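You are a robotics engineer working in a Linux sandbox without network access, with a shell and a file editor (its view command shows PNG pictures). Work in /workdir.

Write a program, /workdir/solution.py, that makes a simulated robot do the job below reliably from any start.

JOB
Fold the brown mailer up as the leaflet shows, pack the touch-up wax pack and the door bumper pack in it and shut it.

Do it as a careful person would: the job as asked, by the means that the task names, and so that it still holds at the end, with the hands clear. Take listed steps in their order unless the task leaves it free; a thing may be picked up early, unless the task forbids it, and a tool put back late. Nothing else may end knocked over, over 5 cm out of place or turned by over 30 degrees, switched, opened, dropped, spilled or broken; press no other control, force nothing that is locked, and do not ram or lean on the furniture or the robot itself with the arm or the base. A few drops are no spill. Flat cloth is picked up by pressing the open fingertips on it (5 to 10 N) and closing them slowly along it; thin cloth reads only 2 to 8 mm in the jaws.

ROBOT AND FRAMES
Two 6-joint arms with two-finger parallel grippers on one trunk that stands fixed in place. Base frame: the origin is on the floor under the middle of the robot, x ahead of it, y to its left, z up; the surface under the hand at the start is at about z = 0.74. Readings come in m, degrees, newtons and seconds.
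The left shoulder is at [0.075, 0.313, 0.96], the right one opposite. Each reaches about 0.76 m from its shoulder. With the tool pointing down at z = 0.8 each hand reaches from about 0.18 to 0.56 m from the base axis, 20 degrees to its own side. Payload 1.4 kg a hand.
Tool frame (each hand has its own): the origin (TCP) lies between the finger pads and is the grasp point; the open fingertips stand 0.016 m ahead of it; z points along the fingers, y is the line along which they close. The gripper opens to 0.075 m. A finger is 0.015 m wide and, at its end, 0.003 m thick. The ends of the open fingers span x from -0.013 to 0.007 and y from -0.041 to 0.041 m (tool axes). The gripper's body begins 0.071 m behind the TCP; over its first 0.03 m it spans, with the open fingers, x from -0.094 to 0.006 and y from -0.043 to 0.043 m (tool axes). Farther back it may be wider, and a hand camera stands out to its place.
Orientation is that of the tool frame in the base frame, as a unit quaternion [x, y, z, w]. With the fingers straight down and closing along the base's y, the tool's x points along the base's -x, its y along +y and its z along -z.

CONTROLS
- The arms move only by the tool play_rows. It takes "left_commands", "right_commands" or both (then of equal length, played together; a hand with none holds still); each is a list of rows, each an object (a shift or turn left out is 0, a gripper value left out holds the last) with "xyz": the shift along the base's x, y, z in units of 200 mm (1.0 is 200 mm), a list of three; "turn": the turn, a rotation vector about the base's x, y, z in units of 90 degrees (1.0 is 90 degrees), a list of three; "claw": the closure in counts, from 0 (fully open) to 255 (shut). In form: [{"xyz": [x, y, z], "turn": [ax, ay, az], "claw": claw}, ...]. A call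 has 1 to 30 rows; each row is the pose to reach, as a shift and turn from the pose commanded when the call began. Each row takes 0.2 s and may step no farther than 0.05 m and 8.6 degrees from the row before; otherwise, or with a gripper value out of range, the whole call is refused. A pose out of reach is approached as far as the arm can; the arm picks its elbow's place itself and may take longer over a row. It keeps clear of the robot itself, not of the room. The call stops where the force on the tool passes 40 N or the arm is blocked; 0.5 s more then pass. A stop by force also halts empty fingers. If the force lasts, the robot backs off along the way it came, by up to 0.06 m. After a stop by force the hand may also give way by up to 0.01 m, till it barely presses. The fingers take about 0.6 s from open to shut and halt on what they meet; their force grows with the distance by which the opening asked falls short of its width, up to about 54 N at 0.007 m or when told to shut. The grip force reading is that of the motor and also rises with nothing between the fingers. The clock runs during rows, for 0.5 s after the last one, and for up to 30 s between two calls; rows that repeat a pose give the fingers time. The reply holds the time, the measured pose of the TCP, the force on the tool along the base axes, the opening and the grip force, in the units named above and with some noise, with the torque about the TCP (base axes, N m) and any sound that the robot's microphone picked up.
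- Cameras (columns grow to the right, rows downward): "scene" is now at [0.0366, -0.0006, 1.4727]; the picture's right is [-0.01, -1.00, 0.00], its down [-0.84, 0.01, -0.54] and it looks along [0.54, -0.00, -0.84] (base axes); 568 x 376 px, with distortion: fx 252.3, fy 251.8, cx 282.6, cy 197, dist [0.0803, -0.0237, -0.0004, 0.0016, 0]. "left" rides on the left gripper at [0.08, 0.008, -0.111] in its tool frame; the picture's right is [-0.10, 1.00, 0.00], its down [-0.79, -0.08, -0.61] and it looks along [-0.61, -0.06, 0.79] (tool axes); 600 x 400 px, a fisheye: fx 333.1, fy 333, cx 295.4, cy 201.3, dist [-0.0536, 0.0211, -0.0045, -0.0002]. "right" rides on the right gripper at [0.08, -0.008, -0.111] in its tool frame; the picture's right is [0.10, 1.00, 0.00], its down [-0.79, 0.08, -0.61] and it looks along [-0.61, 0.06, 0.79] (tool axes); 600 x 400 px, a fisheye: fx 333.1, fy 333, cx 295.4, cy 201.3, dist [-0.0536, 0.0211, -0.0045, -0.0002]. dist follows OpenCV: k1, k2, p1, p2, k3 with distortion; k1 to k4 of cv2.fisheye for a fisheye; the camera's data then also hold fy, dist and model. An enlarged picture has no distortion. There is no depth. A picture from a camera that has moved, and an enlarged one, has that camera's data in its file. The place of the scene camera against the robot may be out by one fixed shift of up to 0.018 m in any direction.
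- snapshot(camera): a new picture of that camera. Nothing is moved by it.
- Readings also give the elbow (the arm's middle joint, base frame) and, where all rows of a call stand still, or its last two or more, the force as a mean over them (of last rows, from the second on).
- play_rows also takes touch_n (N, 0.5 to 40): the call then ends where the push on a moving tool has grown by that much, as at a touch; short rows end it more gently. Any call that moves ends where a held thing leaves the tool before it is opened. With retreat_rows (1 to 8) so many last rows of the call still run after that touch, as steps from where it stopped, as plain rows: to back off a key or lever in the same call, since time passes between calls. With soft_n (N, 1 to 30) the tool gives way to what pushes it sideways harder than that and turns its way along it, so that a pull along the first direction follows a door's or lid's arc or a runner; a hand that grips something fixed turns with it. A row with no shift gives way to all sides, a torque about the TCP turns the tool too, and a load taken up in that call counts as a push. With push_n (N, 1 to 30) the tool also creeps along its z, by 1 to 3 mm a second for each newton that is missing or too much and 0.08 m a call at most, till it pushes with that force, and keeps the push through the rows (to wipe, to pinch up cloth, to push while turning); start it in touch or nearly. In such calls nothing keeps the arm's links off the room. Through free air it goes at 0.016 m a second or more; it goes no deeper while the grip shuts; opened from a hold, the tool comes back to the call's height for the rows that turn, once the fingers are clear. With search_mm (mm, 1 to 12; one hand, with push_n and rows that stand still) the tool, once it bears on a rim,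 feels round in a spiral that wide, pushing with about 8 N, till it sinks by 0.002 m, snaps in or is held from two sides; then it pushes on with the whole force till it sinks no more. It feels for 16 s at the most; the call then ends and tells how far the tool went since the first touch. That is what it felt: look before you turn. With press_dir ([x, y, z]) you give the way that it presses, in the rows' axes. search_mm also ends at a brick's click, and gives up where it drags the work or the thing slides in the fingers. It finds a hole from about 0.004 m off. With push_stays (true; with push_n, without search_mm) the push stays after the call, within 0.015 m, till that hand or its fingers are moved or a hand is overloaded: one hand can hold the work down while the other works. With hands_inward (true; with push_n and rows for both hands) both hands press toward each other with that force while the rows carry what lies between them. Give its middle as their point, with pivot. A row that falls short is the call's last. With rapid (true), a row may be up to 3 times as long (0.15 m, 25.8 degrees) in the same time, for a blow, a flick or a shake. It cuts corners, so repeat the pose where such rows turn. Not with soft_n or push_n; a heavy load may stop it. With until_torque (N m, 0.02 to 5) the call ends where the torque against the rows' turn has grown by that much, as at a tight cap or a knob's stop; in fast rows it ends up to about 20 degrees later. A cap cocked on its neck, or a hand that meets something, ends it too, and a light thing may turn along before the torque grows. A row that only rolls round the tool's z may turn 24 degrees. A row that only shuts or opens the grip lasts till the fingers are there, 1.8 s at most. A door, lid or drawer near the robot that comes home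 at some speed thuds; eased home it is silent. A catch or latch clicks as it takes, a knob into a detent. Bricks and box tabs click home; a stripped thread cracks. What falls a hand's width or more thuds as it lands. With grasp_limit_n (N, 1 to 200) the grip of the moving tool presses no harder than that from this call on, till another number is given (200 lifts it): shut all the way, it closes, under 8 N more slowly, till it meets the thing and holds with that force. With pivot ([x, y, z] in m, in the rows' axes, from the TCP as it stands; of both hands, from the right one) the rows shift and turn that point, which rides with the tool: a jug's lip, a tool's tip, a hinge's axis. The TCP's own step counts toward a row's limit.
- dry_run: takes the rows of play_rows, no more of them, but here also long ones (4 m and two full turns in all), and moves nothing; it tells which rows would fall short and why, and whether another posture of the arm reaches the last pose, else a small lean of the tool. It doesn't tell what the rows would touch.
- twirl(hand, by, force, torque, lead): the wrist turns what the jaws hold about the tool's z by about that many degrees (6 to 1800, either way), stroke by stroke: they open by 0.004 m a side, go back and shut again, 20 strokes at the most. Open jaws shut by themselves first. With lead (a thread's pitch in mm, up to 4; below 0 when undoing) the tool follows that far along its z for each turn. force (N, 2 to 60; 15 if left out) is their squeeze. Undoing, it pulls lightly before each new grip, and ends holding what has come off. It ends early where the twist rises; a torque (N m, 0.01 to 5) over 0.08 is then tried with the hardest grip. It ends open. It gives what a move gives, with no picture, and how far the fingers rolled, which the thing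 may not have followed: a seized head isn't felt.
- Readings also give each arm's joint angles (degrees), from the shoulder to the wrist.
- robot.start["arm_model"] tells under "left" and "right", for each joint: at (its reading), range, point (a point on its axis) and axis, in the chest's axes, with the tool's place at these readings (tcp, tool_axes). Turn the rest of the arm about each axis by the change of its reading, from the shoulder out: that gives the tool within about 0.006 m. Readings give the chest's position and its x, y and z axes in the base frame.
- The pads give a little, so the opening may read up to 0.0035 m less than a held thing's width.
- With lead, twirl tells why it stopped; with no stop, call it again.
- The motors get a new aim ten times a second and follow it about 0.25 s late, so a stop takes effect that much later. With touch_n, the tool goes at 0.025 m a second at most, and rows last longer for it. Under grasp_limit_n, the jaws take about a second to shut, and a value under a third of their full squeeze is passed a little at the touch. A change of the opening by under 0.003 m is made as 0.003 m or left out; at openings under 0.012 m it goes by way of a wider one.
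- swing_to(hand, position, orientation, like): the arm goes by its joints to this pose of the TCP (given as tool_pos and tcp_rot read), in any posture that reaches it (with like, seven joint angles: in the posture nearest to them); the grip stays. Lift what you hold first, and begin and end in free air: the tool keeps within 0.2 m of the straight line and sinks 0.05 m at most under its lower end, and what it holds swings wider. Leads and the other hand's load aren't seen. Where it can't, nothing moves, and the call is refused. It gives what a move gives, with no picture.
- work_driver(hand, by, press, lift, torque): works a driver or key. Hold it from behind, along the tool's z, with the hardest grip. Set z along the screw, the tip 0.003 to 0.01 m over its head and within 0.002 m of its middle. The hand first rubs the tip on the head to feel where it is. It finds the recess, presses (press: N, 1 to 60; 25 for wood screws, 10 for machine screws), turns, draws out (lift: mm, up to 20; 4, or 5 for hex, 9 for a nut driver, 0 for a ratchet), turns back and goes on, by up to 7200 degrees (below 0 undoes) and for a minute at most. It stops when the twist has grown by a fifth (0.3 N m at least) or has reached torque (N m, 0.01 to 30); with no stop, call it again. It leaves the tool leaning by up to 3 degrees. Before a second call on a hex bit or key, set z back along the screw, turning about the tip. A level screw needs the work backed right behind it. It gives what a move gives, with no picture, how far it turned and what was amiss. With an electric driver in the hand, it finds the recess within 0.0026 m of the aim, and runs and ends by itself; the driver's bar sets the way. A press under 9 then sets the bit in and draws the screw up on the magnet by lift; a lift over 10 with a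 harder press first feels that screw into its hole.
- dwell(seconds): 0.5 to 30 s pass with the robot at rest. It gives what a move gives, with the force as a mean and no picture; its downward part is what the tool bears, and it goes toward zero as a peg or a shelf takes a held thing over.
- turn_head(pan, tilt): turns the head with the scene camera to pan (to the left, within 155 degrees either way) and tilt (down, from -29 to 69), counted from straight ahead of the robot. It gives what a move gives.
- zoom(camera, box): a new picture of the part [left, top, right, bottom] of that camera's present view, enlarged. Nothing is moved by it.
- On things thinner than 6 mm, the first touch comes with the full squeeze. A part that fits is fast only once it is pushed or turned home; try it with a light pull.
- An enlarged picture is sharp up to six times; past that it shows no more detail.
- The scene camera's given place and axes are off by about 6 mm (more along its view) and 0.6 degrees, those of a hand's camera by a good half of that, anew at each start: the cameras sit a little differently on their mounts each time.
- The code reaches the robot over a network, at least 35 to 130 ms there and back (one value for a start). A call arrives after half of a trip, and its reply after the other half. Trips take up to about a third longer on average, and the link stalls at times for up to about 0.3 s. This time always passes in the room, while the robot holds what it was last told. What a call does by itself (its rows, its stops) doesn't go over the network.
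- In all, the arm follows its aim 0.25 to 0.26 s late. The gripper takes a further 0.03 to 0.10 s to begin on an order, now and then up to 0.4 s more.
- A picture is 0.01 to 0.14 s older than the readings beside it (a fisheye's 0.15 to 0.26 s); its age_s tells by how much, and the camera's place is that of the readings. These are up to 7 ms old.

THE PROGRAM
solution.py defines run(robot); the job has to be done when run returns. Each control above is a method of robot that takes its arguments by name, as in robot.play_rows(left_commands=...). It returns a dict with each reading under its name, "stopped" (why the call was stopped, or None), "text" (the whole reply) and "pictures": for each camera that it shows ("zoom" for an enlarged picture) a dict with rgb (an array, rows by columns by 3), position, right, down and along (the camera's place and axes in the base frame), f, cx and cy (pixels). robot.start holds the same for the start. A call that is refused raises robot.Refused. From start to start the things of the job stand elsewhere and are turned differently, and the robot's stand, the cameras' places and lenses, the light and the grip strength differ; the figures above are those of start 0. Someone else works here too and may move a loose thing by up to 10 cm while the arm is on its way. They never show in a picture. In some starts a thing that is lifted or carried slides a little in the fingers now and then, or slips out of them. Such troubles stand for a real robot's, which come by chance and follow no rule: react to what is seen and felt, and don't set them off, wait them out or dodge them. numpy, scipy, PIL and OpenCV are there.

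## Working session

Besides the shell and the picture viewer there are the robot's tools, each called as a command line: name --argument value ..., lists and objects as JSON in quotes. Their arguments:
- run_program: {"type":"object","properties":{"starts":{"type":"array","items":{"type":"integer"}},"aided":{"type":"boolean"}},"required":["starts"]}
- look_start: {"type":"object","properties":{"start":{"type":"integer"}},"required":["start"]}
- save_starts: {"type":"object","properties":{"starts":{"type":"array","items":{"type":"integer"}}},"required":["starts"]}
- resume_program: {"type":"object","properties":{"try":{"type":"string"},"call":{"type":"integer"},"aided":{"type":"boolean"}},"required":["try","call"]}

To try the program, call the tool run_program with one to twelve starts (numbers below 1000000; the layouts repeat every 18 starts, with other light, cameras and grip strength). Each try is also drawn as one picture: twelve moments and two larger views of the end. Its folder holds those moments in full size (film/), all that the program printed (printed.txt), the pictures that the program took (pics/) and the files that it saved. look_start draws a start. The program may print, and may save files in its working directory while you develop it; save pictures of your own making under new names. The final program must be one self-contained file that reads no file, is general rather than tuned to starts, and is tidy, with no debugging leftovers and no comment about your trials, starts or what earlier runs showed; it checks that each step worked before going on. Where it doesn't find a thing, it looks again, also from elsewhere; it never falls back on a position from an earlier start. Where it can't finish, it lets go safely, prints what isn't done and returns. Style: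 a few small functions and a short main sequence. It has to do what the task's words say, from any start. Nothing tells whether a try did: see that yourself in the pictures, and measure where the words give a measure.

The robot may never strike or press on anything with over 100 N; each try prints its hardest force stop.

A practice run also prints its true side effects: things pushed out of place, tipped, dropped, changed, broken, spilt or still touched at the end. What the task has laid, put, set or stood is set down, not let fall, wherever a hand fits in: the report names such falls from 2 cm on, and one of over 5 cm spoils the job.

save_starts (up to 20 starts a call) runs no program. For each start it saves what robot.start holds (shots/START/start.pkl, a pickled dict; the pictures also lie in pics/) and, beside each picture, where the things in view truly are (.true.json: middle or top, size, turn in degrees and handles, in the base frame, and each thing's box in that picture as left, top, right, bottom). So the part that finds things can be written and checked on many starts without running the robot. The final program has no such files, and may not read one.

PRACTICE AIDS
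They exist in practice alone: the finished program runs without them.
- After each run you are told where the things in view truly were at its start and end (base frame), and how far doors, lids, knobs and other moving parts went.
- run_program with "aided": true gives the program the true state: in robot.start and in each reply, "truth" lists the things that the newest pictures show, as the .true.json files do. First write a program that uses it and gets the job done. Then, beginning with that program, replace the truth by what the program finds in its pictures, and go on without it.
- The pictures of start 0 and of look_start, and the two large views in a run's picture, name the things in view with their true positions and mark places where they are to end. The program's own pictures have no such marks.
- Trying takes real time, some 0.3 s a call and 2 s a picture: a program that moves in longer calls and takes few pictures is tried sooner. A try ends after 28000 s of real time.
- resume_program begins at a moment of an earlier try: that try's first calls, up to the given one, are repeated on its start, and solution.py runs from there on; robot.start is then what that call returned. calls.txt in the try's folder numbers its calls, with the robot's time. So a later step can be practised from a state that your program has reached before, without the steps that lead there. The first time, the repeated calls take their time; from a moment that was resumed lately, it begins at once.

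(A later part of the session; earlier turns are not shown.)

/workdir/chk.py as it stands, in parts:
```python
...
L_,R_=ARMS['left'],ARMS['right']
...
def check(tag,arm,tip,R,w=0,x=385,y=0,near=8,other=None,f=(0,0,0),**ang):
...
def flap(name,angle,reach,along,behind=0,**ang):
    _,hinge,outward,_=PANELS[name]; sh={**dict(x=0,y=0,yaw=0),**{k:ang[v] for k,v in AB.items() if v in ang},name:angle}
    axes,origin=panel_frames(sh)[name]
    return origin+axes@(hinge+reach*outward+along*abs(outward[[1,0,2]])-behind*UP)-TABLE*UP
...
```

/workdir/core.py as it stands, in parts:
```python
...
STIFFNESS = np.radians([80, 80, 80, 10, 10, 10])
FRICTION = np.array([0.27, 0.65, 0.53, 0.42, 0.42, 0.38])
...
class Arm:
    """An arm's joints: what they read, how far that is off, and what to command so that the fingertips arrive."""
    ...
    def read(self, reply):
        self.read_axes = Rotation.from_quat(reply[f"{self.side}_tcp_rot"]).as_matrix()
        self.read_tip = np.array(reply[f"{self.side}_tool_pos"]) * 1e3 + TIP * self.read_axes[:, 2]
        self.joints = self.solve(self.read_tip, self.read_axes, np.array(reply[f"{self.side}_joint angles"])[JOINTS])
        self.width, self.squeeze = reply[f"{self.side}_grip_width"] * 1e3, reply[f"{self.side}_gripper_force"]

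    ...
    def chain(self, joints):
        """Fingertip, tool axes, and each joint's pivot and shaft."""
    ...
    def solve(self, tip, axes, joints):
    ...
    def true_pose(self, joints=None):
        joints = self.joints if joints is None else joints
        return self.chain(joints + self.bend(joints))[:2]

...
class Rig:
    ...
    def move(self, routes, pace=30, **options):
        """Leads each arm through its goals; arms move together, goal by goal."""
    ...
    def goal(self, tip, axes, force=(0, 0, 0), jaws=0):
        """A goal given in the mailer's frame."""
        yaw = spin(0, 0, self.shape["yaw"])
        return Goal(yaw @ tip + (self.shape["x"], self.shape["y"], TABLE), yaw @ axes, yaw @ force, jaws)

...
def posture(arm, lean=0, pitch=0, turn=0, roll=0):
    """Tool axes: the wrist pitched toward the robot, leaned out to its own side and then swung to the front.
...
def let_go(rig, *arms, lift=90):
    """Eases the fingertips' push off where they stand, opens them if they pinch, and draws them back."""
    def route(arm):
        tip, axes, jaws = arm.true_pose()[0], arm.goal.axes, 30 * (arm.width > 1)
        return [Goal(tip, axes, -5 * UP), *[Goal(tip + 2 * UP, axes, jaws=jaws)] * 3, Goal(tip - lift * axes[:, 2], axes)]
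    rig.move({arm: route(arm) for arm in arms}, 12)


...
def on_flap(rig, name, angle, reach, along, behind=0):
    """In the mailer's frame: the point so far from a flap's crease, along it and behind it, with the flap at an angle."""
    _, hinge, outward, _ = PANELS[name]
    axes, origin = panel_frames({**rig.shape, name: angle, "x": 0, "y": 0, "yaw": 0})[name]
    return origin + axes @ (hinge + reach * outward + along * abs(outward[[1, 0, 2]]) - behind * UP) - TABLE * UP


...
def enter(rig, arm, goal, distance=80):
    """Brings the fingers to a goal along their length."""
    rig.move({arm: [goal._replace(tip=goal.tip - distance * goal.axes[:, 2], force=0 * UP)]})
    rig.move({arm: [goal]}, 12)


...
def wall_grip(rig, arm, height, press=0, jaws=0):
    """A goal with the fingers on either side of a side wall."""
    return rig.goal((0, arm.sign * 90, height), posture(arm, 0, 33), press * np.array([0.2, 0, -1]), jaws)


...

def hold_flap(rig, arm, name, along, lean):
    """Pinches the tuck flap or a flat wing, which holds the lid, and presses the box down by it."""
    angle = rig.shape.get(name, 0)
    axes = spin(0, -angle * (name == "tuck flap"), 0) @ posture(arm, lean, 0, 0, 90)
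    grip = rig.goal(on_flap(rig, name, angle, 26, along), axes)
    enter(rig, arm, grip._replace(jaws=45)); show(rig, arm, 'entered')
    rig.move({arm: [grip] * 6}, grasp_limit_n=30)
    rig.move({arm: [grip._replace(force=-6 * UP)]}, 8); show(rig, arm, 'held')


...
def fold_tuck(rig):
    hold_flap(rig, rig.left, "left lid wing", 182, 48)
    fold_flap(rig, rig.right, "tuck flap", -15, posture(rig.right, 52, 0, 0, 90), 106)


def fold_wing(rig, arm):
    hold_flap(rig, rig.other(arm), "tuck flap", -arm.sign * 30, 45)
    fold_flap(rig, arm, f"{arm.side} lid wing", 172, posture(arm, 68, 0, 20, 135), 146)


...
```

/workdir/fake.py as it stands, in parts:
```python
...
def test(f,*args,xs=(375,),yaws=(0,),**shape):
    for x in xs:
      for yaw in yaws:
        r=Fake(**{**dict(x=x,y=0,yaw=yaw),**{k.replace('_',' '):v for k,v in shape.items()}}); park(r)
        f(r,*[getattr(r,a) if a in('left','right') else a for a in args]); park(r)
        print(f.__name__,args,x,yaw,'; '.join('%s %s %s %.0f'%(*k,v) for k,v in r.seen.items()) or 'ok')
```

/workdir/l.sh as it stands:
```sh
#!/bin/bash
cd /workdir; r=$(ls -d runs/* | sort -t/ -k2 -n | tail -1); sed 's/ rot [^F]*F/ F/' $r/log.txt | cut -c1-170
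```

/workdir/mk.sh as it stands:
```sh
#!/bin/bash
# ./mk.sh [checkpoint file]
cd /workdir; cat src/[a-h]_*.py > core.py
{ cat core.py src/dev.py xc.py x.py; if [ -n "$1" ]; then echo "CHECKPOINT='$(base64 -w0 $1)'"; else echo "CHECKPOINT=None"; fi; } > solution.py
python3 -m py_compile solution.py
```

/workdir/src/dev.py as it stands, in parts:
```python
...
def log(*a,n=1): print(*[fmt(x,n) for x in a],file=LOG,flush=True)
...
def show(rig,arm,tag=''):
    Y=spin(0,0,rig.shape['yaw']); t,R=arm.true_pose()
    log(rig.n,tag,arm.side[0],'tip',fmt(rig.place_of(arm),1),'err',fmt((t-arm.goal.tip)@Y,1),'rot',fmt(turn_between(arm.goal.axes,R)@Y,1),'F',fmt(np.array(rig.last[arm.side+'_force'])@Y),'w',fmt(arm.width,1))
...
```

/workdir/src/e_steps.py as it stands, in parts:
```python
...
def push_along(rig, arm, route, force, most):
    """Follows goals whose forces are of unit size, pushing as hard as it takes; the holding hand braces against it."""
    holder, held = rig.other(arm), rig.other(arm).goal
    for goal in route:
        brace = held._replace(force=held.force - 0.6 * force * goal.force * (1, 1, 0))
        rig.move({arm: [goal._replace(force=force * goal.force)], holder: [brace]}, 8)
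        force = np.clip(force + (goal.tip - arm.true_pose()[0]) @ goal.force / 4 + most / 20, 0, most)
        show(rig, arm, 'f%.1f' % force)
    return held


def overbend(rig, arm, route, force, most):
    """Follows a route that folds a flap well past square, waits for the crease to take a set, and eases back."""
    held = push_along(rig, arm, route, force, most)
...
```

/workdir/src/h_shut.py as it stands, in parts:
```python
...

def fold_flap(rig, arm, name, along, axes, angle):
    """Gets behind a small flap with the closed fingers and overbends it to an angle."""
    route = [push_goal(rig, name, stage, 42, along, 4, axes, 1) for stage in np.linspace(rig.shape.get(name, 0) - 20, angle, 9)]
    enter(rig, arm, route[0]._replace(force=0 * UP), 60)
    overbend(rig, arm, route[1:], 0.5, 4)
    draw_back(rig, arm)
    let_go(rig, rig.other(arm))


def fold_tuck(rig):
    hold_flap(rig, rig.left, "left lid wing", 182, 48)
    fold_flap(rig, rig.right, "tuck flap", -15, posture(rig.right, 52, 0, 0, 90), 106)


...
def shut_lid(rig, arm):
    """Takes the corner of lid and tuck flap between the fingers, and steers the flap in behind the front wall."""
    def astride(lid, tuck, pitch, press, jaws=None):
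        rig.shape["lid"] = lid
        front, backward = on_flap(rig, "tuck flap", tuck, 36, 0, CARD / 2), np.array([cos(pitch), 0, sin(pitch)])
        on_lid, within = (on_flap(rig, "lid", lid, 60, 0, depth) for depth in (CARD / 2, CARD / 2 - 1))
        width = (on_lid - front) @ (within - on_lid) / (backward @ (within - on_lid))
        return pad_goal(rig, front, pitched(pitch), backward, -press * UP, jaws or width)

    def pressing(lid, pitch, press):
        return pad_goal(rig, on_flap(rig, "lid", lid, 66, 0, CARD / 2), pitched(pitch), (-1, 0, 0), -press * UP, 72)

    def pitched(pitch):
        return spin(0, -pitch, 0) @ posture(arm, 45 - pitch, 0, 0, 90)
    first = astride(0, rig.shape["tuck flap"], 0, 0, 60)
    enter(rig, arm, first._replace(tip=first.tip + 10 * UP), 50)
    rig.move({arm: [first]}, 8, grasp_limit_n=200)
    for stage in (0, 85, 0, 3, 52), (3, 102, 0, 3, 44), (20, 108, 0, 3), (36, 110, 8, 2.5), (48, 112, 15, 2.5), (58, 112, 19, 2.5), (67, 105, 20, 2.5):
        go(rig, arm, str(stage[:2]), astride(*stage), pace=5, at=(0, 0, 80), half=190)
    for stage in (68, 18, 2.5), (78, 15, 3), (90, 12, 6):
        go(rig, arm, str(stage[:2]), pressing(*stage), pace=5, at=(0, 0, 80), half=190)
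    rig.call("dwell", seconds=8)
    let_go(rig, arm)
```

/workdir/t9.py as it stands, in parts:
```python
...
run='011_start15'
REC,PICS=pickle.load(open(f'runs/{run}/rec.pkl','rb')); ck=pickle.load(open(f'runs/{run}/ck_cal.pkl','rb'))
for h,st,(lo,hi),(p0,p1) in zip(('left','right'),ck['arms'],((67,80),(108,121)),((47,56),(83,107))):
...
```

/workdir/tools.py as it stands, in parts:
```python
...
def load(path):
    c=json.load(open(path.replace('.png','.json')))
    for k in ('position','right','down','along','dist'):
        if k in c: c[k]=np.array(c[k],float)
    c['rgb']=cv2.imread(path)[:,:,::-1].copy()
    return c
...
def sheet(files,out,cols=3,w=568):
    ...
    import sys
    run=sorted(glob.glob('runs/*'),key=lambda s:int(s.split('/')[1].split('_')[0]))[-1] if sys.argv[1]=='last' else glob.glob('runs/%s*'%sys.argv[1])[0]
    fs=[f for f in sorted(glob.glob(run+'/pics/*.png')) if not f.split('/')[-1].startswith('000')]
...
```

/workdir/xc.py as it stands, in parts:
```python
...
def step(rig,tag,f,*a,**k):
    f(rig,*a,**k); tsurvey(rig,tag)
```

```bash
cd /workdir; ./l.sh | grep -v ' f[0-9]' | sed 's/ lo=90 lt=80 li=[0-9]* ro=90 rt=77 ri=102//'; python3 tools.py last 5 272 '0:'
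```

```text
433 entered l tip 58.1 109.3 126.4 err -0.6 1.0 -0.3 F 1 1 1 w 45.0
435 held l tip 57.3 110.4 123.5 err -1.3 2.1 -3.3 F -0 1 8 w 2.3
447 bent TRUE 404 38 -16  F=89 B=89 lw=22 rw=26 T=4
455 tuck TRUE 411 31 -10  F=89 lfe=90 rfe=90 lw=9 rw=26
CHECKPOINT tuck call 455
457 entered r tip 36.1 -30.2 183.8 err -0.6 -0.2 -1.7 F -4 -3 2 w 45.2
459 held r tip 23.9 -45.1 138.7 err -12.7 -15.1 -46.9 F -1 1 0 w 0.0
460 play_rows None ['left hand out of reach, approached as far as the arm can: row 25 (row 25: joint 6 at its end (1 is at the shoulder); short by 0.012 m and 6.0 degrees
ng", 172, posture(arm, 68, 0, 20, 135), 146)
    ~~~~~~~~~^^^^^^^^^^^^^^^^^^^^^^^^^^^^^^^^^^^^^^^^^^^^^^^^^^^^^^^^^^^^^^^^^^^^^^^^^^
  File "solution.py", line 1118, in fold_flap
    enter(rig, arm, route[0]._replace(force=0 * UP), 60)
    ~~~~~^^^^^^^^^^^^^^^^^^^^^^^^^^^^^^^^^^^^^^^^^^^^^^^
  File "solution.py", line 797, in enter
    rig.move({arm: [goal._replace(tip=goal.tip - distance * goal.axes[:, 2], force=0 * UP)]})
    ~~~~~~~~^^^^^^^^^^^^^^^^^^^^^^^^^^^^^^^^^^^^^^^^^^^^^^^^^^^^^^^^^^^^^^^^^^^^^^^^^^^^^^^^^
  File "solution.py", line 464, in move
    raise Trouble(f"a move was cut short ({reply['stopped'] or 'out of reach'})")
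<run_path>.Trouble: a move was cut short (out of reach)

runs/063_start11 6
```

View /workdir/tmp/a.png

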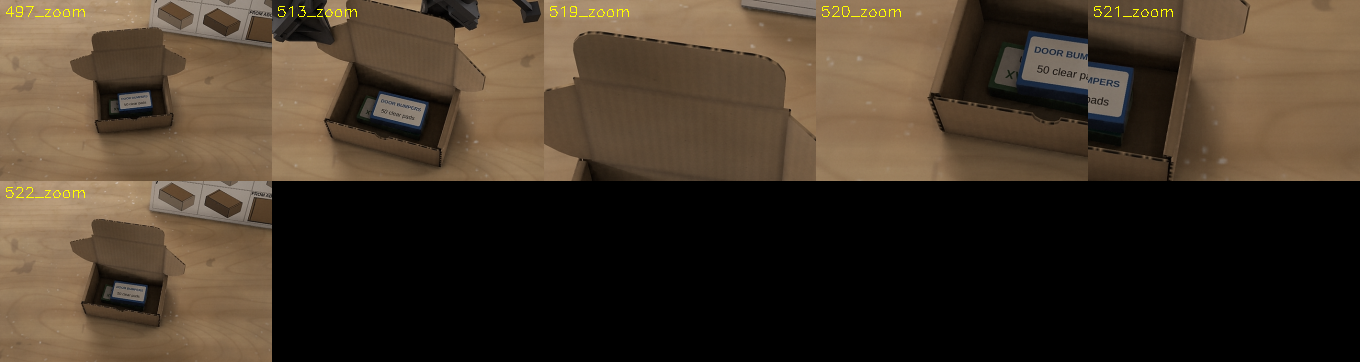

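```bash
cd /workdir && python3 - <<'E'
s=open('src/h_shut.py').read()
s=s.replace("def hold_flap(rig, arm, name, along, lean):","def hold_flap(rig, arm, name, reach, along, lean):").replace("on_flap(rig, name, angle, 26, along)","on_flap(rig, name, angle, reach, along)")
s=s.replace('"left lid wing", 182, 48','"left lid wing", -14, 165, 66').replace('"tuck flap", -15, posture(rig.right, 52','"tuck flap", 30, posture(rig.right, 56')
s=s.replace('"tuck flap", -arm.sign * 30, 45','"tuck flap", 26, -arm.sign * 30, 45').replace("68, 0, 20, 135","65, 0, 22, 130")
open('src/h_shut.py','w').write(s)
E
cat > t_q.py <<'E'
from fake import *
import core
core.go=lambda rig,arm,tag,*g,pace=6,**k:(rig.move({arm:list(g)},pace))
box=dict(front_wall=89,back_wall=89,xs=(395,425),yaws=(-12,10))
test(fold_tuck,**box)
test(fold_wing,'left',tuck_flap=66,**box)
test(shut_lid,'right',tuck_flap=64,**box)
from chk import *
box=dict(F=89,B=89,lo=90,lt=80,li=100,ro=90,rt=80,ri=100,lfe=90,rfe=90,lbe=90,rbe=90,rw=26)
H=(L_,flap('left lid wing',0,-14,165,**box),posture(L_,66,0,0,90),0)
for T in 0,40,110: check('hold',*H[:3],3,x=420,near=12,T=T,**box)
for T in -20,20,70,110: check('T%d'%T,R_,flap('tuck flap',T,42,30,4,**box),posture(R_,56,0,0,90),0,x=420,near=12,other=H,T=max(T,0),**box)
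E
./mk.sh runs/059_start11/ck_bump.pkl; python3 t_q.py
```

```text
fold_tuck () 395 -12 fold_tuck:1125/hold_flap:1110/enter:797 l j4 -0; fold_tuck:1126/fold_flap:1121/let_go:703 l j4 -4
fold_tuck () 395 10 ok
fold_tuck () 425 -12 fold_tuck:1125/hold_flap:1110/enter:797 l j4 -10; fold_tuck:1125/hold_flap:1110/enter:798 l j4 -5; fold_tuck:1126/fold_flap:1121/let_go:703 l j4 -14; park:617 l j4 -3
fold_tuck () 425 10 fold_tuck:1126/fold_flap:1118/enter:797 r j3 -14; fold_tuck:1126/fold_flap:1118/enter:797 r miss -26; fold_tuck:1126/fold_flap:1118/enter:798 r j3 -14; fold_tuck:1126/fold_flap:1118/enter:798 r miss -4
fold_wing ('left',) 395 -12 fold_wing:1131/fold_flap:1120/draw_back:792 l j6 -0
fold_wing ('left',) 395 10 ok
fold_wing ('left',) 425 -12 ok
fold_wing ('left',) 425 10 ok
shut_lid ('right',) 395 -12 ok
shut_lid ('right',) 395 10 ok
shut_lid ('right',) 425 -12 ok
shut_lid ('right',) 425 10 shut_lid:1149/enter:797 r j3 -10; shut_lid:1149/enter:798 r j3 -6
hold       [ 58  68 110] | L:fin0 tip0, lw:fin0 rail10 tip4 | low 71 j5 24 
hold       [ 58  68 110] | L:fin0 tip0, lw:fin0 rail10 tip4 | low 71 j5 24 
hold       [ 58  68 110] | L:fin0 tip0, lw:fin0 rail10 tip4 | low 71 j5 24 
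T-20       [ 78  30 211] | T:fin2, OTHER tip-fin 62 | low 198 j3 25 
T20        [ 50  30 214] | T:fin0 tip0, OTHER tip-fin 62 | low 201 j3 36 
T70        [ 22  30 192] | T:fin1 tip0, OTHER tip-fin 65 | low 179 j5 41 
T110       [ 19  30 163] | T:fin2 tip0, rw:cam3, OTHER tip-fin 61 | low 150 j5 41 
```

```bash
cd /workdir && python3 - <<'E'
s=open('src/h_shut.py').read()
s=s.replace('posture(rig.right, 56','posture(rig.right, 50').replace('-14, 165, 66','-14, 165, 63')
s=s.replace('''def hold_flap''','''def carry_box(rig, **target):
    """Pinches the right wall and slides the box to the target x, y and yaw."""
    start, route = rig.shape, []
    enter(rig, rig.right, wall_grip(rig, rig.right, 30, jaws=35))
    rig.move({rig.right: [wall_grip(rig, rig.right, 30)] * 6}, grasp_limit_n=30)
    for part in np.linspace(0, 1, 5):
        rig.shape = {**start, **{name: start[name] + part * (target[name] - start[name]) for name in target}}
        route.append(wall_grip(rig, rig.right, 30))
    rig.move({rig.right: route}, 8)
    let_go(rig, rig.right)


def hold_flap''')
open('src/h_shut.py','w').write(s)
E
cat > x.py <<'E'
def experiment(rig):
    rig.shape['back wall']=89
    step(rig,'carry',carry_box,x=385,y=0,yaw=0); log(rig.shape['x'],rig.shape['y'],rig.shape['yaw'])
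    step(rig,'tuck',fold_tuck)
    if rig.shape.get('tuck flap',0)<20: rig.shape['tuck flap']=63
    step(rig,'lwing',fold_wing,rig.left)
    step(rig,'rwing',fold_wing,rig.right)
    step(rig,'shut',shut_lid,rig.right)
E
sed -i 's/xs=(395,425),yaws=(-12,10)/xs=(375,395),yaws=(-7,7)/' t_q.py
./mk.sh runs/059_start11/ck_bump.pkl; python3 t_q.py | grep -v ' ok$'
```

```text
hold       [ 58  68 110] | L:fin0 tip0, lw:fin0 rail10 tip4 | low 71 j5 24 
hold       [ 58  68 110] | L:fin0 tip0, lw:fin0 rail10 tip4 | low 71 j5 24 
hold       [ 58  68 110] | L:fin0 tip0, lw:fin0 rail10 tip4 | low 71 j5 24 
T-20       [ 78  30 211] | T:fin2, OTHER tip-fin 62 | low 198 j3 25 
T20        [ 50  30 214] | T:fin0 tip0, OTHER tip-fin 62 | low 201 j3 36 
T70        [ 22  30 192] | T:fin1 tip0, OTHER tip-fin 65 | low 179 j5 41 
T110       [ 19  30 163] | T:fin2 tip0, rw:cam3, OTHER tip-fin 61 | low 150 j5 41 
```

resume_program --try "059_start11" --call 431 --aided true

```text
start 11: the program ran to its end; ended at 920 s after 63 calls; force stops 0; side effects: care box flap is still touched; picture: runs/064_start11/film.png
truly, at the start (base frame, m): brown mailer middle [0.404, -0.057, 0.741], turned -54.0 degrees; touch-up wax pack middle [0.473, 0.249, 0.749], turned 162.0 degrees; brown mailer inside top [0.407, -0.055, 0.743], turned -54.0 degrees; door bumper pack middle [0.513, -0.408, 0.749], turned 157.0 degrees; black bar pull middle [0.531, 0.65, 0.825], turned -95.0 degrees; cabinet hinge carton middle [0.37, 0.73, 0.832], turned 180.0 degrees; brown mailer right front ear middle [0.402, -0.201, 0.741], turned to -0.0 degrees (shut 90.0, open 0.0); brown mailer left lid wing middle [0.482, 0.131, 0.741], turned to 0.0 degrees (shut 90.0, open 0.0); brown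 mailer left inner wall middle [0.289, 0.099, 0.741], turned to 0.0 degrees (shut 90.0, open 0.0)
truly, at the end (base frame, m): brown mailer middle [0.381, -0.074, 0.741], turned -85.0 degrees; touch-up wax pack middle [0.384, -0.07, 0.752], turned 91.0 degrees; brown mailer inside top [0.385, -0.074, 0.743], turned -85.0 degrees; door bumper pack middle [0.388, -0.081, 0.77], turned -87.0 degrees; brown mailer tuck flap middle [0.428, -0.069, 0.941], turned to 16.0 degrees (shut 90.0, open 0.0); brown mailer lid middle [0.436, -0.069, 0.859], turned to -0.4 degrees (shut 90.0, open 0.0); brown mailer right lid wing middle [0.436, -0.172, 0.86], turned to 25.1 degrees (shut 90.0, open 0.0); brown mailer left lid wing middle [0.426, 0.036, 0.86], turned to 1.2 degrees (shut 90.0, open 0.0); brown mailer right wall top middle [0.389, -0.164, 0.805], turned to 76.5 degrees (shut 90.0, open 0.0); brown mailer left wall top middle [0.373, 0.016, 0.805], turned to 79.7 degrees (shut 90.0, open 0.0); brown mailer right outer wall middle [0.39, -0.167, 0.773], turned to 89.7 degrees (shut 90.0, open 0.0); brown mailer right inner wall middle [0.389, -0.16, 0.775], turned to 102.6 degrees (shut 90.0, open 0.0); brown mailer back wall middle [0.437, -0.069, 0.773], turned to 90.6 degrees (shut 90.0, open 0.0); brown mailer left inner wall middle [0.373, 0.012, 0.775], turned to 99.6 degrees (shut 90.0, open 0.0); brown mailer left outer wall middle [0.372, 0.019, 0.773], turned to 89.6 degrees (shut 90.0, open 0.0); brown mailer left front ear middle [0.341, 0.013, 0.772], turned to 89.5 degrees (shut 90.0, open 0.0)
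truly, parts that move: brown mailer right front ear turns from 90 (shut) to 0 (open) degrees: -0 at the start, -0 to 89.5 on the way, 89.5 at the end; brown mailer left lid wing turns from 90 (shut) to 0 (open) degrees: 0 at the start, 0 to 3.4 on the way, 1.2 at the end; brown mailer left inner wall turns from 90 (shut) to 0 (open) degrees: 0 at the start, 0 to 99.6 on the way, 99.6 at the end; brown mailer right lid wing turns from 90 (shut) to 0 (open) degrees: 26.3 at the start, 23.9 to 26.3 on the way, 25.1 at the end; brown mailer left wall top turns from 90 (shut) to 0 (open) degrees: 79.7 at the start, 79.7 to 79.7 on the way, 79.7 at the end; brown mailer right wall top turns from 90 (shut) to 0 (open) degrees: 77.1 at the start, 76.5 to 77.4 on the way, 76.5 at the end; brown mailer left outer wall turns from 90 (shut) to 0 (open) degrees: 89.6 at the start, 89.6 to 89.6 on the way, 89.6 at the end; brown mailer right outer wall turns from 90 (shut) to 0 (open) degrees: 89.7 at the start, 89.7 to 90 on the way, 89.7 at the end
```

```bash
cd /workdir; ./l.sh | grep -v ' f[0-9]' | sed 's/ lo=90 lt=80 li=[0-9]* ro=90 rt=77 ri=102//'; python3 - <<'E'
import glob,tools
r=sorted(glob.glob('runs/*'))[-1]; L=[l.split() for l in open(r+'/calls.txt')]
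fs=sorted(glob.glob(r+'/pics/*.png')); import json
fs=[f for f in fs if json.load(open(f[:-3]+'json'))['f']<1250 or True]
print(len(fs))
E
python3 tools.py last 6 226 '0:'
```

```text
441 carry TRUE 402 12 3  F=89 lfe=90 rfe=90 lo=90 lt=80 li=100 ro=90 rt=77 ri=103 rw=25
CHECKPOINT carry call 441
389.9 -0.8 1.0
443 entered l tip 58.0 68.7 109.5 err -0.6 0.4 -0.3 F 1 2 2 w 45.0
445 held l tip 57.5 70.5 106.4 err -1.1 2.2 -3.4 F 0 2 7 w 2.5
457 bent TRUE 402 13 2  F=89 B=90 lo=90 lt=80 li=100 ro=90 rt=77 ri=103 L=2 lw=2 rw=25 T=33
465 tuck TRUE 401 12 1  F=89 lfe=90 rfe=90 lo=90 lt=80 li=100 ro=90 rt=77 ri=103 lw=1 rw=25
CHECKPOINT tuck call 465
467 entered r tip 35.4 -31.2 182.7 err -1.3 -1.2 -2.8 F -2 -2 4 w 45.4
469 held r tip 18.4 -44.6 134.4 err -18.2 -14.6 -51.2 F 1 -0 4 w 0.0
481 bent TRUE 382 -74 4  F=90 B=91 lfe=90 lo=90 lt=80 li=100 rt=76 ri=103 L=1 lw=2 rw=25 T=16
489 lwing TRUE 381 -74 5  F=90 B=91 rfe=90 ro=90 rt=76 ri=103 L=1 lw=1 rw=25 T=16
CHECKPOINT lwing call 489
491 entered l tip 44.1 31.8 196.5 err -0.7 1.8 -1.7 F -3 4 -0 w 44.6
493 held l tip 45.7 30.6 198.1 err 0.8 0.6 -0.1 F 2 -0 6 w 2.3
494 play_rows None ['right hand out of reach, approached as far as the arm can: row 22 (row 22: joint 6 at its end (1 is at the shoulder); short by 0.007 m and 4.0 degree
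ng", 172, posture(arm, 65, 0, 22, 130), 146)
    ~~~~~~~~~^^^^^^^^^^^^^^^^^^^^^^^^^^^^^^^^^^^^^^^^^^^^^^^^^^^^^^^^^^^^^^^^^^^^^^^^^^
  File "solution.py", line 1130, in fold_flap
    enter(rig, arm, route[0]._replace(force=0 * UP), 60)
    ~~~~~^^^^^^^^^^^^^^^^^^^^^^^^^^^^^^^^^^^^^^^^^^^^^^^
  File "solution.py", line 797, in enter
    rig.move({arm: [goal._replace(tip=goal.tip - distance * goal.axes[:, 2], force=0 * UP)]})
    ~~~~~~~~^^^^^^^^^^^^^^^^^^^^^^^^^^^^^^^^^^^^^^^^^^^^^^^^^^^^^^^^^^^^^^^^^^^^^^^^^^^^^^^^^
  File "solution.py", line 464, in move
    raise Trouble(f"a move was cut short ({reply['stopped'] or 'out of reach'})")
<run_path>.Trouble: a move was cut short (out of reach)

15
runs/064_start11 15
```

View /workdir/tmp/a.png

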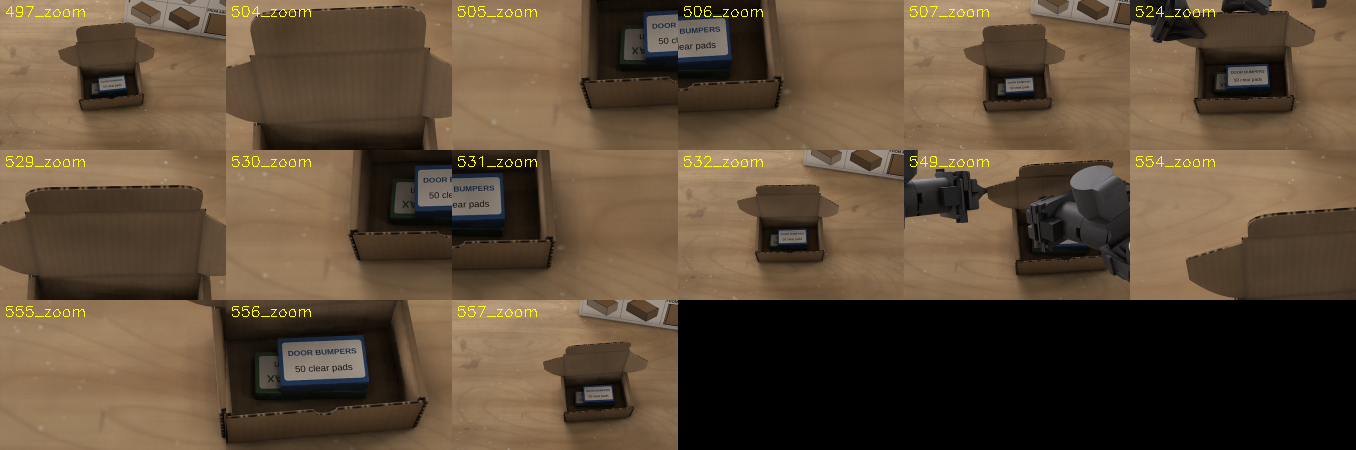

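```bash
cd /workdir && ./l.sh | sed -n 5,16p; sed -n 5,16p <(cd /workdir; sed 's/ rot [^F]*F/ F/' runs/063_start11/log.txt) | head -8
```

```text
445 held l tip 57.5 70.5 106.4 err -1.1 2.2 -3.4 F 0 2 7 w 2.5
448 f1.2 r tip 68.9 28.9 210.3 err 1.5 -1.1 -4.6 F 7 3 1 w 0.0
449 f2.4 r tip 60.8 29.3 212.3 err 4.9 -0.7 -3.0 F 1 -1 0 w 0.0
450 f3.8 r tip 50.9 29.7 211.1 err 6.3 -0.3 -1.7 F 8 2 1 w 0.0
451 f4.0 r tip 43.4 29.9 209.4 err 8.9 -0.1 2.2 F 10 2 4 w 0.0
452 f4.0 r tip 41.2 29.9 207.7 err 15.0 -0.1 8.5 F 6 -2 6 w 0.0
453 f4.0 r tip 41.5 30.2 202.9 err 21.0 0.2 13.7 F 6 -0 6 w 0.0
454 f4.0 r tip 43.3 31.0 194.8 err 25.6 1.0 16.8 F 5 1 7 w 0.0
455 f4.0 r tip 46.9 31.4 187.7 err 28.9 1.4 21.3 F 2 -1 8 w 0.0
457 bent TRUE 402 13 2  F=89 B=90 lo=90 lt=80 li=100 ro=90 rt=77 ri=103 L=2 lw=2 rw=25 T=33
465 tuck TRUE 401 12 1  F=89 lfe=90 rfe=90 lo=90 lt=80 li=100 ro=90 rt=77 ri=103 lw=1 rw=25
CHECKPOINT tuck call 465
440 f1.0 r tip 45.4 -15.0 211.4 err 0.8 -0.0 -1.4 F 7 1 2 w 0.0
441 f0.8 r tip 34.2 -15.2 205.0 err -0.3 -0.2 -2.3 F 7 0 2 w 0.0
442 f1.9 r tip 30.8 -15.7 200.6 err 4.6 -0.7 1.5 F 8 0 2 w 0.0
443 f0.7 r tip 22.1 -18.5 182.6 err 1.7 -3.5 -6.6 F 3 -1 -0 w 0.0
444 f0.6 r tip 23.5 -18.0 176.6 err 5.8 -3.0 -1.3 F 6 1 2 w 0.0
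445 f1.2 r tip 24.6 -17.4 169.9 err 6.6 -2.4 3.5 F 4 -1 3 w 0.0
447 bent TRUE 404 38 -16  F=89 B=89 lo=90 lt=80 li=100 ro=90 rt=77 ri=102 lw=22 rw=26 T=4
455 tuck TRUE 411 31 -10  F=89 lfe=90 rfe=90 lo=90 lt=80 li=100 ro=90 rt=77 ri=102 lw=9 rw=26
```

```bash
cd /workdir && python3 - <<'E'
s=open('src/e_steps.py').read()
old=s[s.index("    for goal in route:\n        brace"):s.index("    return held")]
new='''    for goal in route:
        for _ in range(3):
            brace = held._replace(force=held.force - 0.6 * force * goal.force * (1, 1, 0))
            rig.move({arm: [goal._replace(force=force * goal.force)], holder: [brace]}, 8)
            lag, spare = (goal.tip - arm.true_pose()[0]) @ goal.force, most - force
            force = np.clip(force + lag / 4 + most / 20, 0, most)
            show(rig, arm, 'f%.1f' % force)
            if lag < 5 or spare < 0.5:
                break
'''
s=s.replace(old,new)
open('src/e_steps.py','w').write(s)
s=open('src/h_shut.py').read()
s=s.replace("def fold_flap(rig, arm, name, along, axes, angle):","def fold_flap(rig, arm, name, along, axes, angle, most):").replace("route[1:], 0.5, 4)","route[1:], most / 8, most)")
s=s.replace("0, 0, 90), 106)","0, 0, 90), 108, 9)").replace("22, 130), 146)","22, 130), 146, 4.5)")
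s=s.replace("(0, 85, 0, 3, 52), (3, 102, 0, 3, 44), (20, 108, 0, 3), (36, 110, 8, 2.5)","(0, 85, 0, 4, 52), (3, 102, 0, 6, 44), (20, 108, 0, 4), (36, 110, 8, 3)")
open('src/h_shut.py','w').write(s)
E
cat > x.py <<'E'
def experiment(rig):
    rig.shape['back wall']=89
    step(rig,'tuck',fold_tuck)
    if rig.shape.get('tuck flap',0)<1: rig.shape['tuck flap']=0.6*PICS[-1][3]['tuck flap']-2
    if rig.shape['tuck flap']<50: return
    step(rig,'lwing',fold_wing,rig.left)
    step(rig,'rwing',fold_wing,rig.right)
    step(rig,'shut',shut_lid,rig.right)
E
./mk.sh runs/064_start11/ck_carry.pkl
cat > v.py <<'E'
import glob,sys,json,tools,os
r=sorted(glob.glob('runs/*'))[-1]; fs=sorted(glob.glob(r+'/pics/*.png'),key=lambda f:int(os.path.basename(f).split('_')[0]))
fs=[f for f in fs if not(f.endswith('zoom.png') and json.load(open(f[:-3]+'json'))['f']>float(os.environ.get('F',1150)))]
fs=eval('fs[%s]'%(sys.argv[3] if len(sys.argv)>3 else ':')); print(len(fs)); tools.sheet(fs,'tmp/a.png',int(sys.argv[1]),int(sys.argv[2]))
E
python3 -c "
import glob,json
print([round(json.load(open(f))['f']) for f in sorted(glob.glob('runs/062*/pics/*.json'))])"
```

```text
[666, 1061, 1963, 2026, 2066, 671, 1141, 1141, 1141, 1141, 1141, 1141, 1141, 1141, 1141, 1942, 2026, 2070, 666]
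```

resume_program --try "064_start11" --call 441 --aided true

```text
start 11: the program ran to its end; ended at 859 s after 26 calls; force stops 0; side effects: none; picture: runs/065_start11/film.png
truly, at the start (base frame, m): brown mailer middle [0.404, -0.057, 0.741], turned -54.0 degrees; touch-up wax pack middle [0.473, 0.249, 0.749], turned 162.0 degrees; brown mailer inside top [0.407, -0.055, 0.743], turned -54.0 degrees; door bumper pack middle [0.513, -0.408, 0.749], turned 157.0 degrees; black bar pull middle [0.531, 0.65, 0.825], turned -95.0 degrees; cabinet hinge carton middle [0.37, 0.73, 0.832], turned 180.0 degrees; brown mailer right front ear middle [0.402, -0.201, 0.741], turned to -0.0 degrees (shut 90.0, open 0.0); brown mailer left lid wing middle [0.482, 0.131, 0.741], turned to 0.0 degrees (shut 90.0, open 0.0); brown mailer left inner wall middle [0.289, 0.099, 0.741], turned to 0.0 degrees (shut 90.0, open 0.0)
truly, at the end (base frame, m): brown mailer middle [0.407, 0.011, 0.741], turned -85.0 degrees; touch-up wax pack middle [0.408, 0.016, 0.752], turned 92.0 degrees; brown mailer inside top [0.411, 0.011, 0.743], turned -85.0 degrees; door bumper pack middle [0.413, 0.004, 0.77], turned -84.0 degrees; cabinet hinge carton middle [0.37, 0.73, 0.832], turned 180.0 degrees; black bar pull middle [0.531, 0.65, 0.825], turned -95.0 degrees; brown mailer right lid wing middle [0.463, -0.088, 0.86], turned to 25.0 degrees (shut 90.0, open 0.0); brown mailer left lid wing middle [0.456, 0.12, 0.86], turned to -1.4 degrees (shut 90.0, open 0.0); brown mailer right wall top middle [0.415, -0.079, 0.805], turned to 76.6 degrees (shut 90.0, open 0.0); brown mailer left wall top middle [0.4, 0.1, 0.805], turned to 79.7 degrees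 (shut 90.0, open 0.0); brown mailer right outer wall middle [0.415, -0.083, 0.773], turned to 89.7 degrees (shut 90.0, open 0.0); brown mailer left outer wall middle [0.399, 0.104, 0.773], turned to 89.6 degrees (shut 90.0, open 0.0); brown mailer right inner wall middle [0.414, -0.076, 0.775], turned to 102.6 degrees (shut 90.0, open 0.0); brown mailer left inner wall middle [0.4, 0.097, 0.775], turned to 99.6 degrees (shut 90.0, open 0.0)
truly, parts that move: brown mailer right front ear turns from 90 (shut) to 0 (open) degrees: -0 at the start, -0 to 89.5 on the way, 89.5 at the end; brown mailer left lid wing turns from 90 (shut) to 0 (open) degrees: 0 at the start, -3.2 to 1.9 on the way, -1.4 at the end; brown mailer left inner wall turns from 90 (shut) to 0 (open) degrees: 0 at the start, 0 to 99.6 on the way, 99.6 at the end; brown mailer right lid wing turns from 90 (shut) to 0 (open) degrees: 26.3 at the start, 23.9 to 26.3 on the way, 25 at the end; brown mailer left wall top turns from 90 (shut) to 0 (open) degrees: 79.7 at the start, 79.7 to 79.7 on the way, 79.7 at the end; brown mailer right wall top turns from 90 (shut) to 0 (open) degrees: 77.1 at the start, 76.6 to 77.4 on the way, 76.6 at the end; brown mailer left outer wall turns from 90 (shut) to 0 (open) degrees: 89.6 at the start, 89.6 to 89.6 on the way, 89.6 at the end; brown mailer right outer wall turns from 90 (shut) to 0 (open) degrees: 89.7 at the start, 89.7 to 90 on the way, 89.7 at the end
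```

```bash
cd /workdir; ./l.sh | awk '!/ f[0-9]/ || NR<22' | sed 's/ lo=90 lt=80 li=[0-9]* ro=90 rt=77 ri=10.//'; F=1300 python3 v.py 5 272
```

```text
443 entered l tip 57.7 69.6 110.0 err -0.9 1.3 0.2 F -0 1 1 w 45.0
445 held l tip 57.7 70.6 106.3 err -0.9 2.3 -3.5 F -1 1 7 w 2.5
448 f1.7 r tip 67.3 29.2 210.2 err 0.0 -0.8 -4.7 F 7 2 1 w 0.0
449 f2.7 r tip 58.3 29.4 212.5 err 2.8 -0.6 -2.9 F 11 2 2 w 0.0
450 f4.2 r tip 49.8 29.6 210.6 err 5.7 -0.4 -2.0 F 6 1 2 w 0.0
451 f6.8 r tip 43.4 29.7 209.2 err 9.5 -0.3 2.4 F 10 2 4 w 0.0
452 f8.2 r tip 39.0 30.3 207.1 err 5.1 0.3 0.3 F 9 1 4 w 0.0
453 f0.0 r tip -15.6 17.9 171.1 err -41.3 -12.1 -27.3 F -1 -2 2 w 0.0
454 f0.0 r tip 6.7 26.5 184.8 err -13.4 -3.5 -3.3 F -2 -1 2 w 0.0
455 f0.0 r tip 0.7 26.6 174.5 err -16.8 -3.4 -2.2 F -1 -3 5 w 0.0
456 f2.1 r tip -2.8 25.9 165.3 err -21.1 -4.1 0.3 F -3 -2 5 w 0.0
457 f2.6 r tip -3.1 24.7 158.6 err -21.4 -5.3 -6.3 F -6 -1 4 w 0.0
459 bent TRUE 410 9 7 tilt 4 z 745.0 F=89 B=89 L=4 lw=-3 rw=25 T=74
467 tuck TRUE 407 11 5  F=89 lfe=90 rfe=90 lw=-1 rw=25
CHECKPOINT tuck call 467
3
```

View /workdir/tmp/a.png

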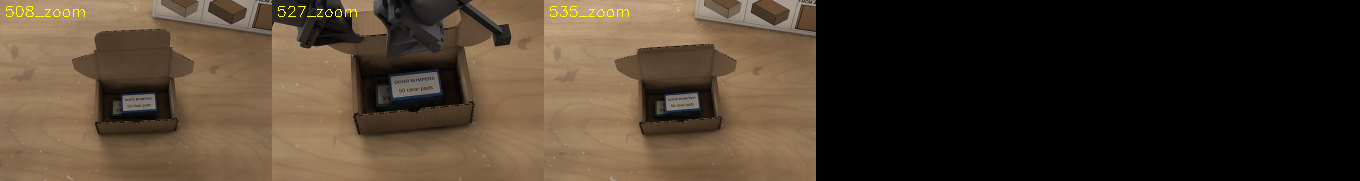

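```bash
cd /workdir && cat > forces.py <<'E'
"""tip force from the wrist joints' deflection: forces.py RUN from to"""
import sys,glob,pickle
from core import *
r=glob.glob('runs/%s*'%sys.argv[1])[0]; REC,PICS=pickle.load(open(r+'/rec.pkl','rb'))
ck=pickle.load(open(sorted(glob.glob(r+'/ck_*.pkl'))[0],'rb')); ARMS={}
for st in ck['arms']:
    A=Arm.__new__(Arm); A.__dict__.update(st); ARMS[A.side]=A
for e in REC:
    if int(sys.argv[2])<=e['n']<=int(sys.argv[3]):
        out=[]
        for s,d in e['arms'].items():
            A=ARMS[s]; qc=A.solve(*d['cmd'],d['q']); dq=qc-d['q']; tip,R,P,S=A.chain(d['q'])
            J=np.cross(S,tip-P)/1e3; W=1/(STIFFNESS*FRICTION)
            f=np.linalg.lstsq(J*W[:,None],STIFFNESS*dq*W,rcond=None)[0]
            out.append('%s tip %s err %s f %s ask %s dq %s'%(s[0],np.round(A.true_pose(d['q'])[0]-(0,0,740)),np.round(A.true_pose(d['q'])[0]-d['goal'][0]),np.round(f,1),np.round(d['goal'][2],1),np.round(dq,1) if len(sys.argv)>4 else ''))
        print(e['n'],' | '.join(out).replace('. ',' ').replace('.]',']').replace('  ',' '))
E
python3 forces.py 064 447 455; python3 forces.py 065 447 457
```

```text
447 r tip [467 30 212] err [-1 -1 1] f [ 1  2.1 -2 ] ask [0 0 0] dq 
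448 l tip [446 71 106] err [-1 2 -3] f [ 0.4 -1.6 -7.3] ask [ 0.3 0 -6 ] dq | r tip [458 29 210] err [ 1 -1 -5] f [-0.3 0.6 -0.4] ask [-0.5 -0  0 ] dq 
449 l tip [446 71 106] err [-1 2 -4] f [ 0.8 -1.6 -7.4] ask [ 0.7 0 -6 ] dq | r tip [450 30 212] err [ 5 -1 -3] f [-1.8 -0 -0.8] ask [-1.2 -0 -0.2] dq 
450 l tip [446 71 106] err [-1 2 -4] f [ 1.2 -1.3 -7.2] ask [ 1.3 0 -6 ] dq | r tip [440 30 211] err [ 6 -0 -2] f [-2.6 0.4 -1.8] ask [-2.2 -0 -1.1] dq 
451 l tip [445 71 106] err [-2 2 -3] f [ 1.9 -1.5 -7.3] ask [ 1.7 0 -6 ] dq | r tip [433 30 209] err [9 0 2] f [-3.7 0.3 -3.7] ask [-2.9 -0.1 -2.6] dq 
452 l tip [445 71 106] err [-2 2 -3] f [ 1.6 -1.5 -7.2] ask [ 1.3 0 -6 ] dq | r tip [431 30 208] err [15 0 9] f [-3  1.5 -6 ] ask [-2.1 -0 -3.4] dq 
453 l tip [445 71 106] err [-2 2 -3] f [ 0.9 -1.4 -7.2] ask [ 0.7 0 -6 ] dq | r tip [431 30 203] err [21 1 14] f [-2.3 2 -6.9] ask [-1.1 -0 -3.8] dq 
454 l tip [445 70 107] err [-3 2 -3] f [ 0.3 -1.4 -7.2] ask [ 0 0 -6] dq | r tip [433 31 195] err [26 1 17] f [-1.7 2.1 -7.9] ask [-0.1 -0 -4 ] dq 
455 l tip [444 70 106] err [-3 2 -3] f [-0.5 -1.3 -7.2] ask [-0.6 -0 -6 ] dq | r tip [436 31 188] err [29 2 21] f [-0.5 3 -8.6] ask [ 1  0 -3.9] dq 
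447 r tip [467 29 211] err [-1 -2 -1] f [ 0.8 2.1 -2.1] ask [0 0 0] dq 
448 l tip [446 71 106] err [-1 2 -3] f [ 1 -1.6 -7.1] ask [ 0.7 0 -6 ] dq | r tip [457 30 210] err [ 0 -1 -5] f [-0.8 0.5 -0.5] ask [-1.1 -0  0.1] dq 
449 l tip [446 71 106] err [-1 3 -3] f [ 1.4 -2 -7.6] ask [ 1 0 -6] dq | r tip [448 30 212] err [ 3 -1 -3] f [-2.1 -0 -0.7] ask [-1.7 -0 -0.3] dq 
450 l tip [446 71 106] err [-1 2 -4] f [ 1.9 -1.7 -7.3] ask [ 1.4 0 -6 ] dq | r tip [439 30 211] err [ 6 -0 -2] f [-3.1 -0.1 -1.6] ask [-2.4 -0 -1.2] dq 
451 l tip [446 71 106] err [-1 3 -4] f [ 2.3 -1.9 -7.5] ask [ 1.8 0 -6 ] dq | r tip [433 30 209] err [ 9 -0 2] f [-3.8 0.6 -4.5] ask [-3.1 -0.1 -2.8] dq 
452 l tip [446 72 107] err [-1 3 -3] f [ 3.3 -2.1 -7.7] ask [ 3  0.1 -6 ] dq | r tip [428 30 207] err [5 0 0] f [-5.3 0.3 -5.5] ask [-4.9 -0.1 -4.6] dq 
453 l tip [447 72 106] err [-0 3 -3] f [ 2.6 -1.8 -7.4] ask [ 2.5 0 -6 ] dq | r tip [374 17 171] err [-41 -13 -27] f [-0.4 0.5 -2.6] ask [-4.2 -0.1 -7 ] dq 
454 l tip [448 71 106] err [ 1 2 -4] f [-0 -1.4 -6.9] ask [ 0 0 -6] dq | r tip [396 26 185] err [-13 -4 -3] f [ 2.1 1.9 -0.3] ask [0 0 0] dq 
455 l tip [450 71 106] err [ 3 2 -4] f [-0.5 -1.1 -6.7] ask [ 0 0 -6] dq | r tip [390 26 174] err [-17 -4 -2] f [ 3.2 3.7 -2.6] ask [0 0 0] dq 
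456 l tip [451 71 106] err [ 4 3 -4] f [-0.7 -1.1 -6.7] ask [ 0 0 -6] dq | r tip [387 25 165] err [-21 -5  0] f [ 3.5 3.7 -3.1] ask [0 0 0] dq 
457 l tip [451 71 106] err [ 4 3 -4] f [-1 -1.3 -6.8] ask [-0.4 -0 -6 ] dq | r tip [386 24 159] err [-21 -6 -6] f [ 3.7 3 -4 ] ask [ 0.6 0 -2 ] dq 
```

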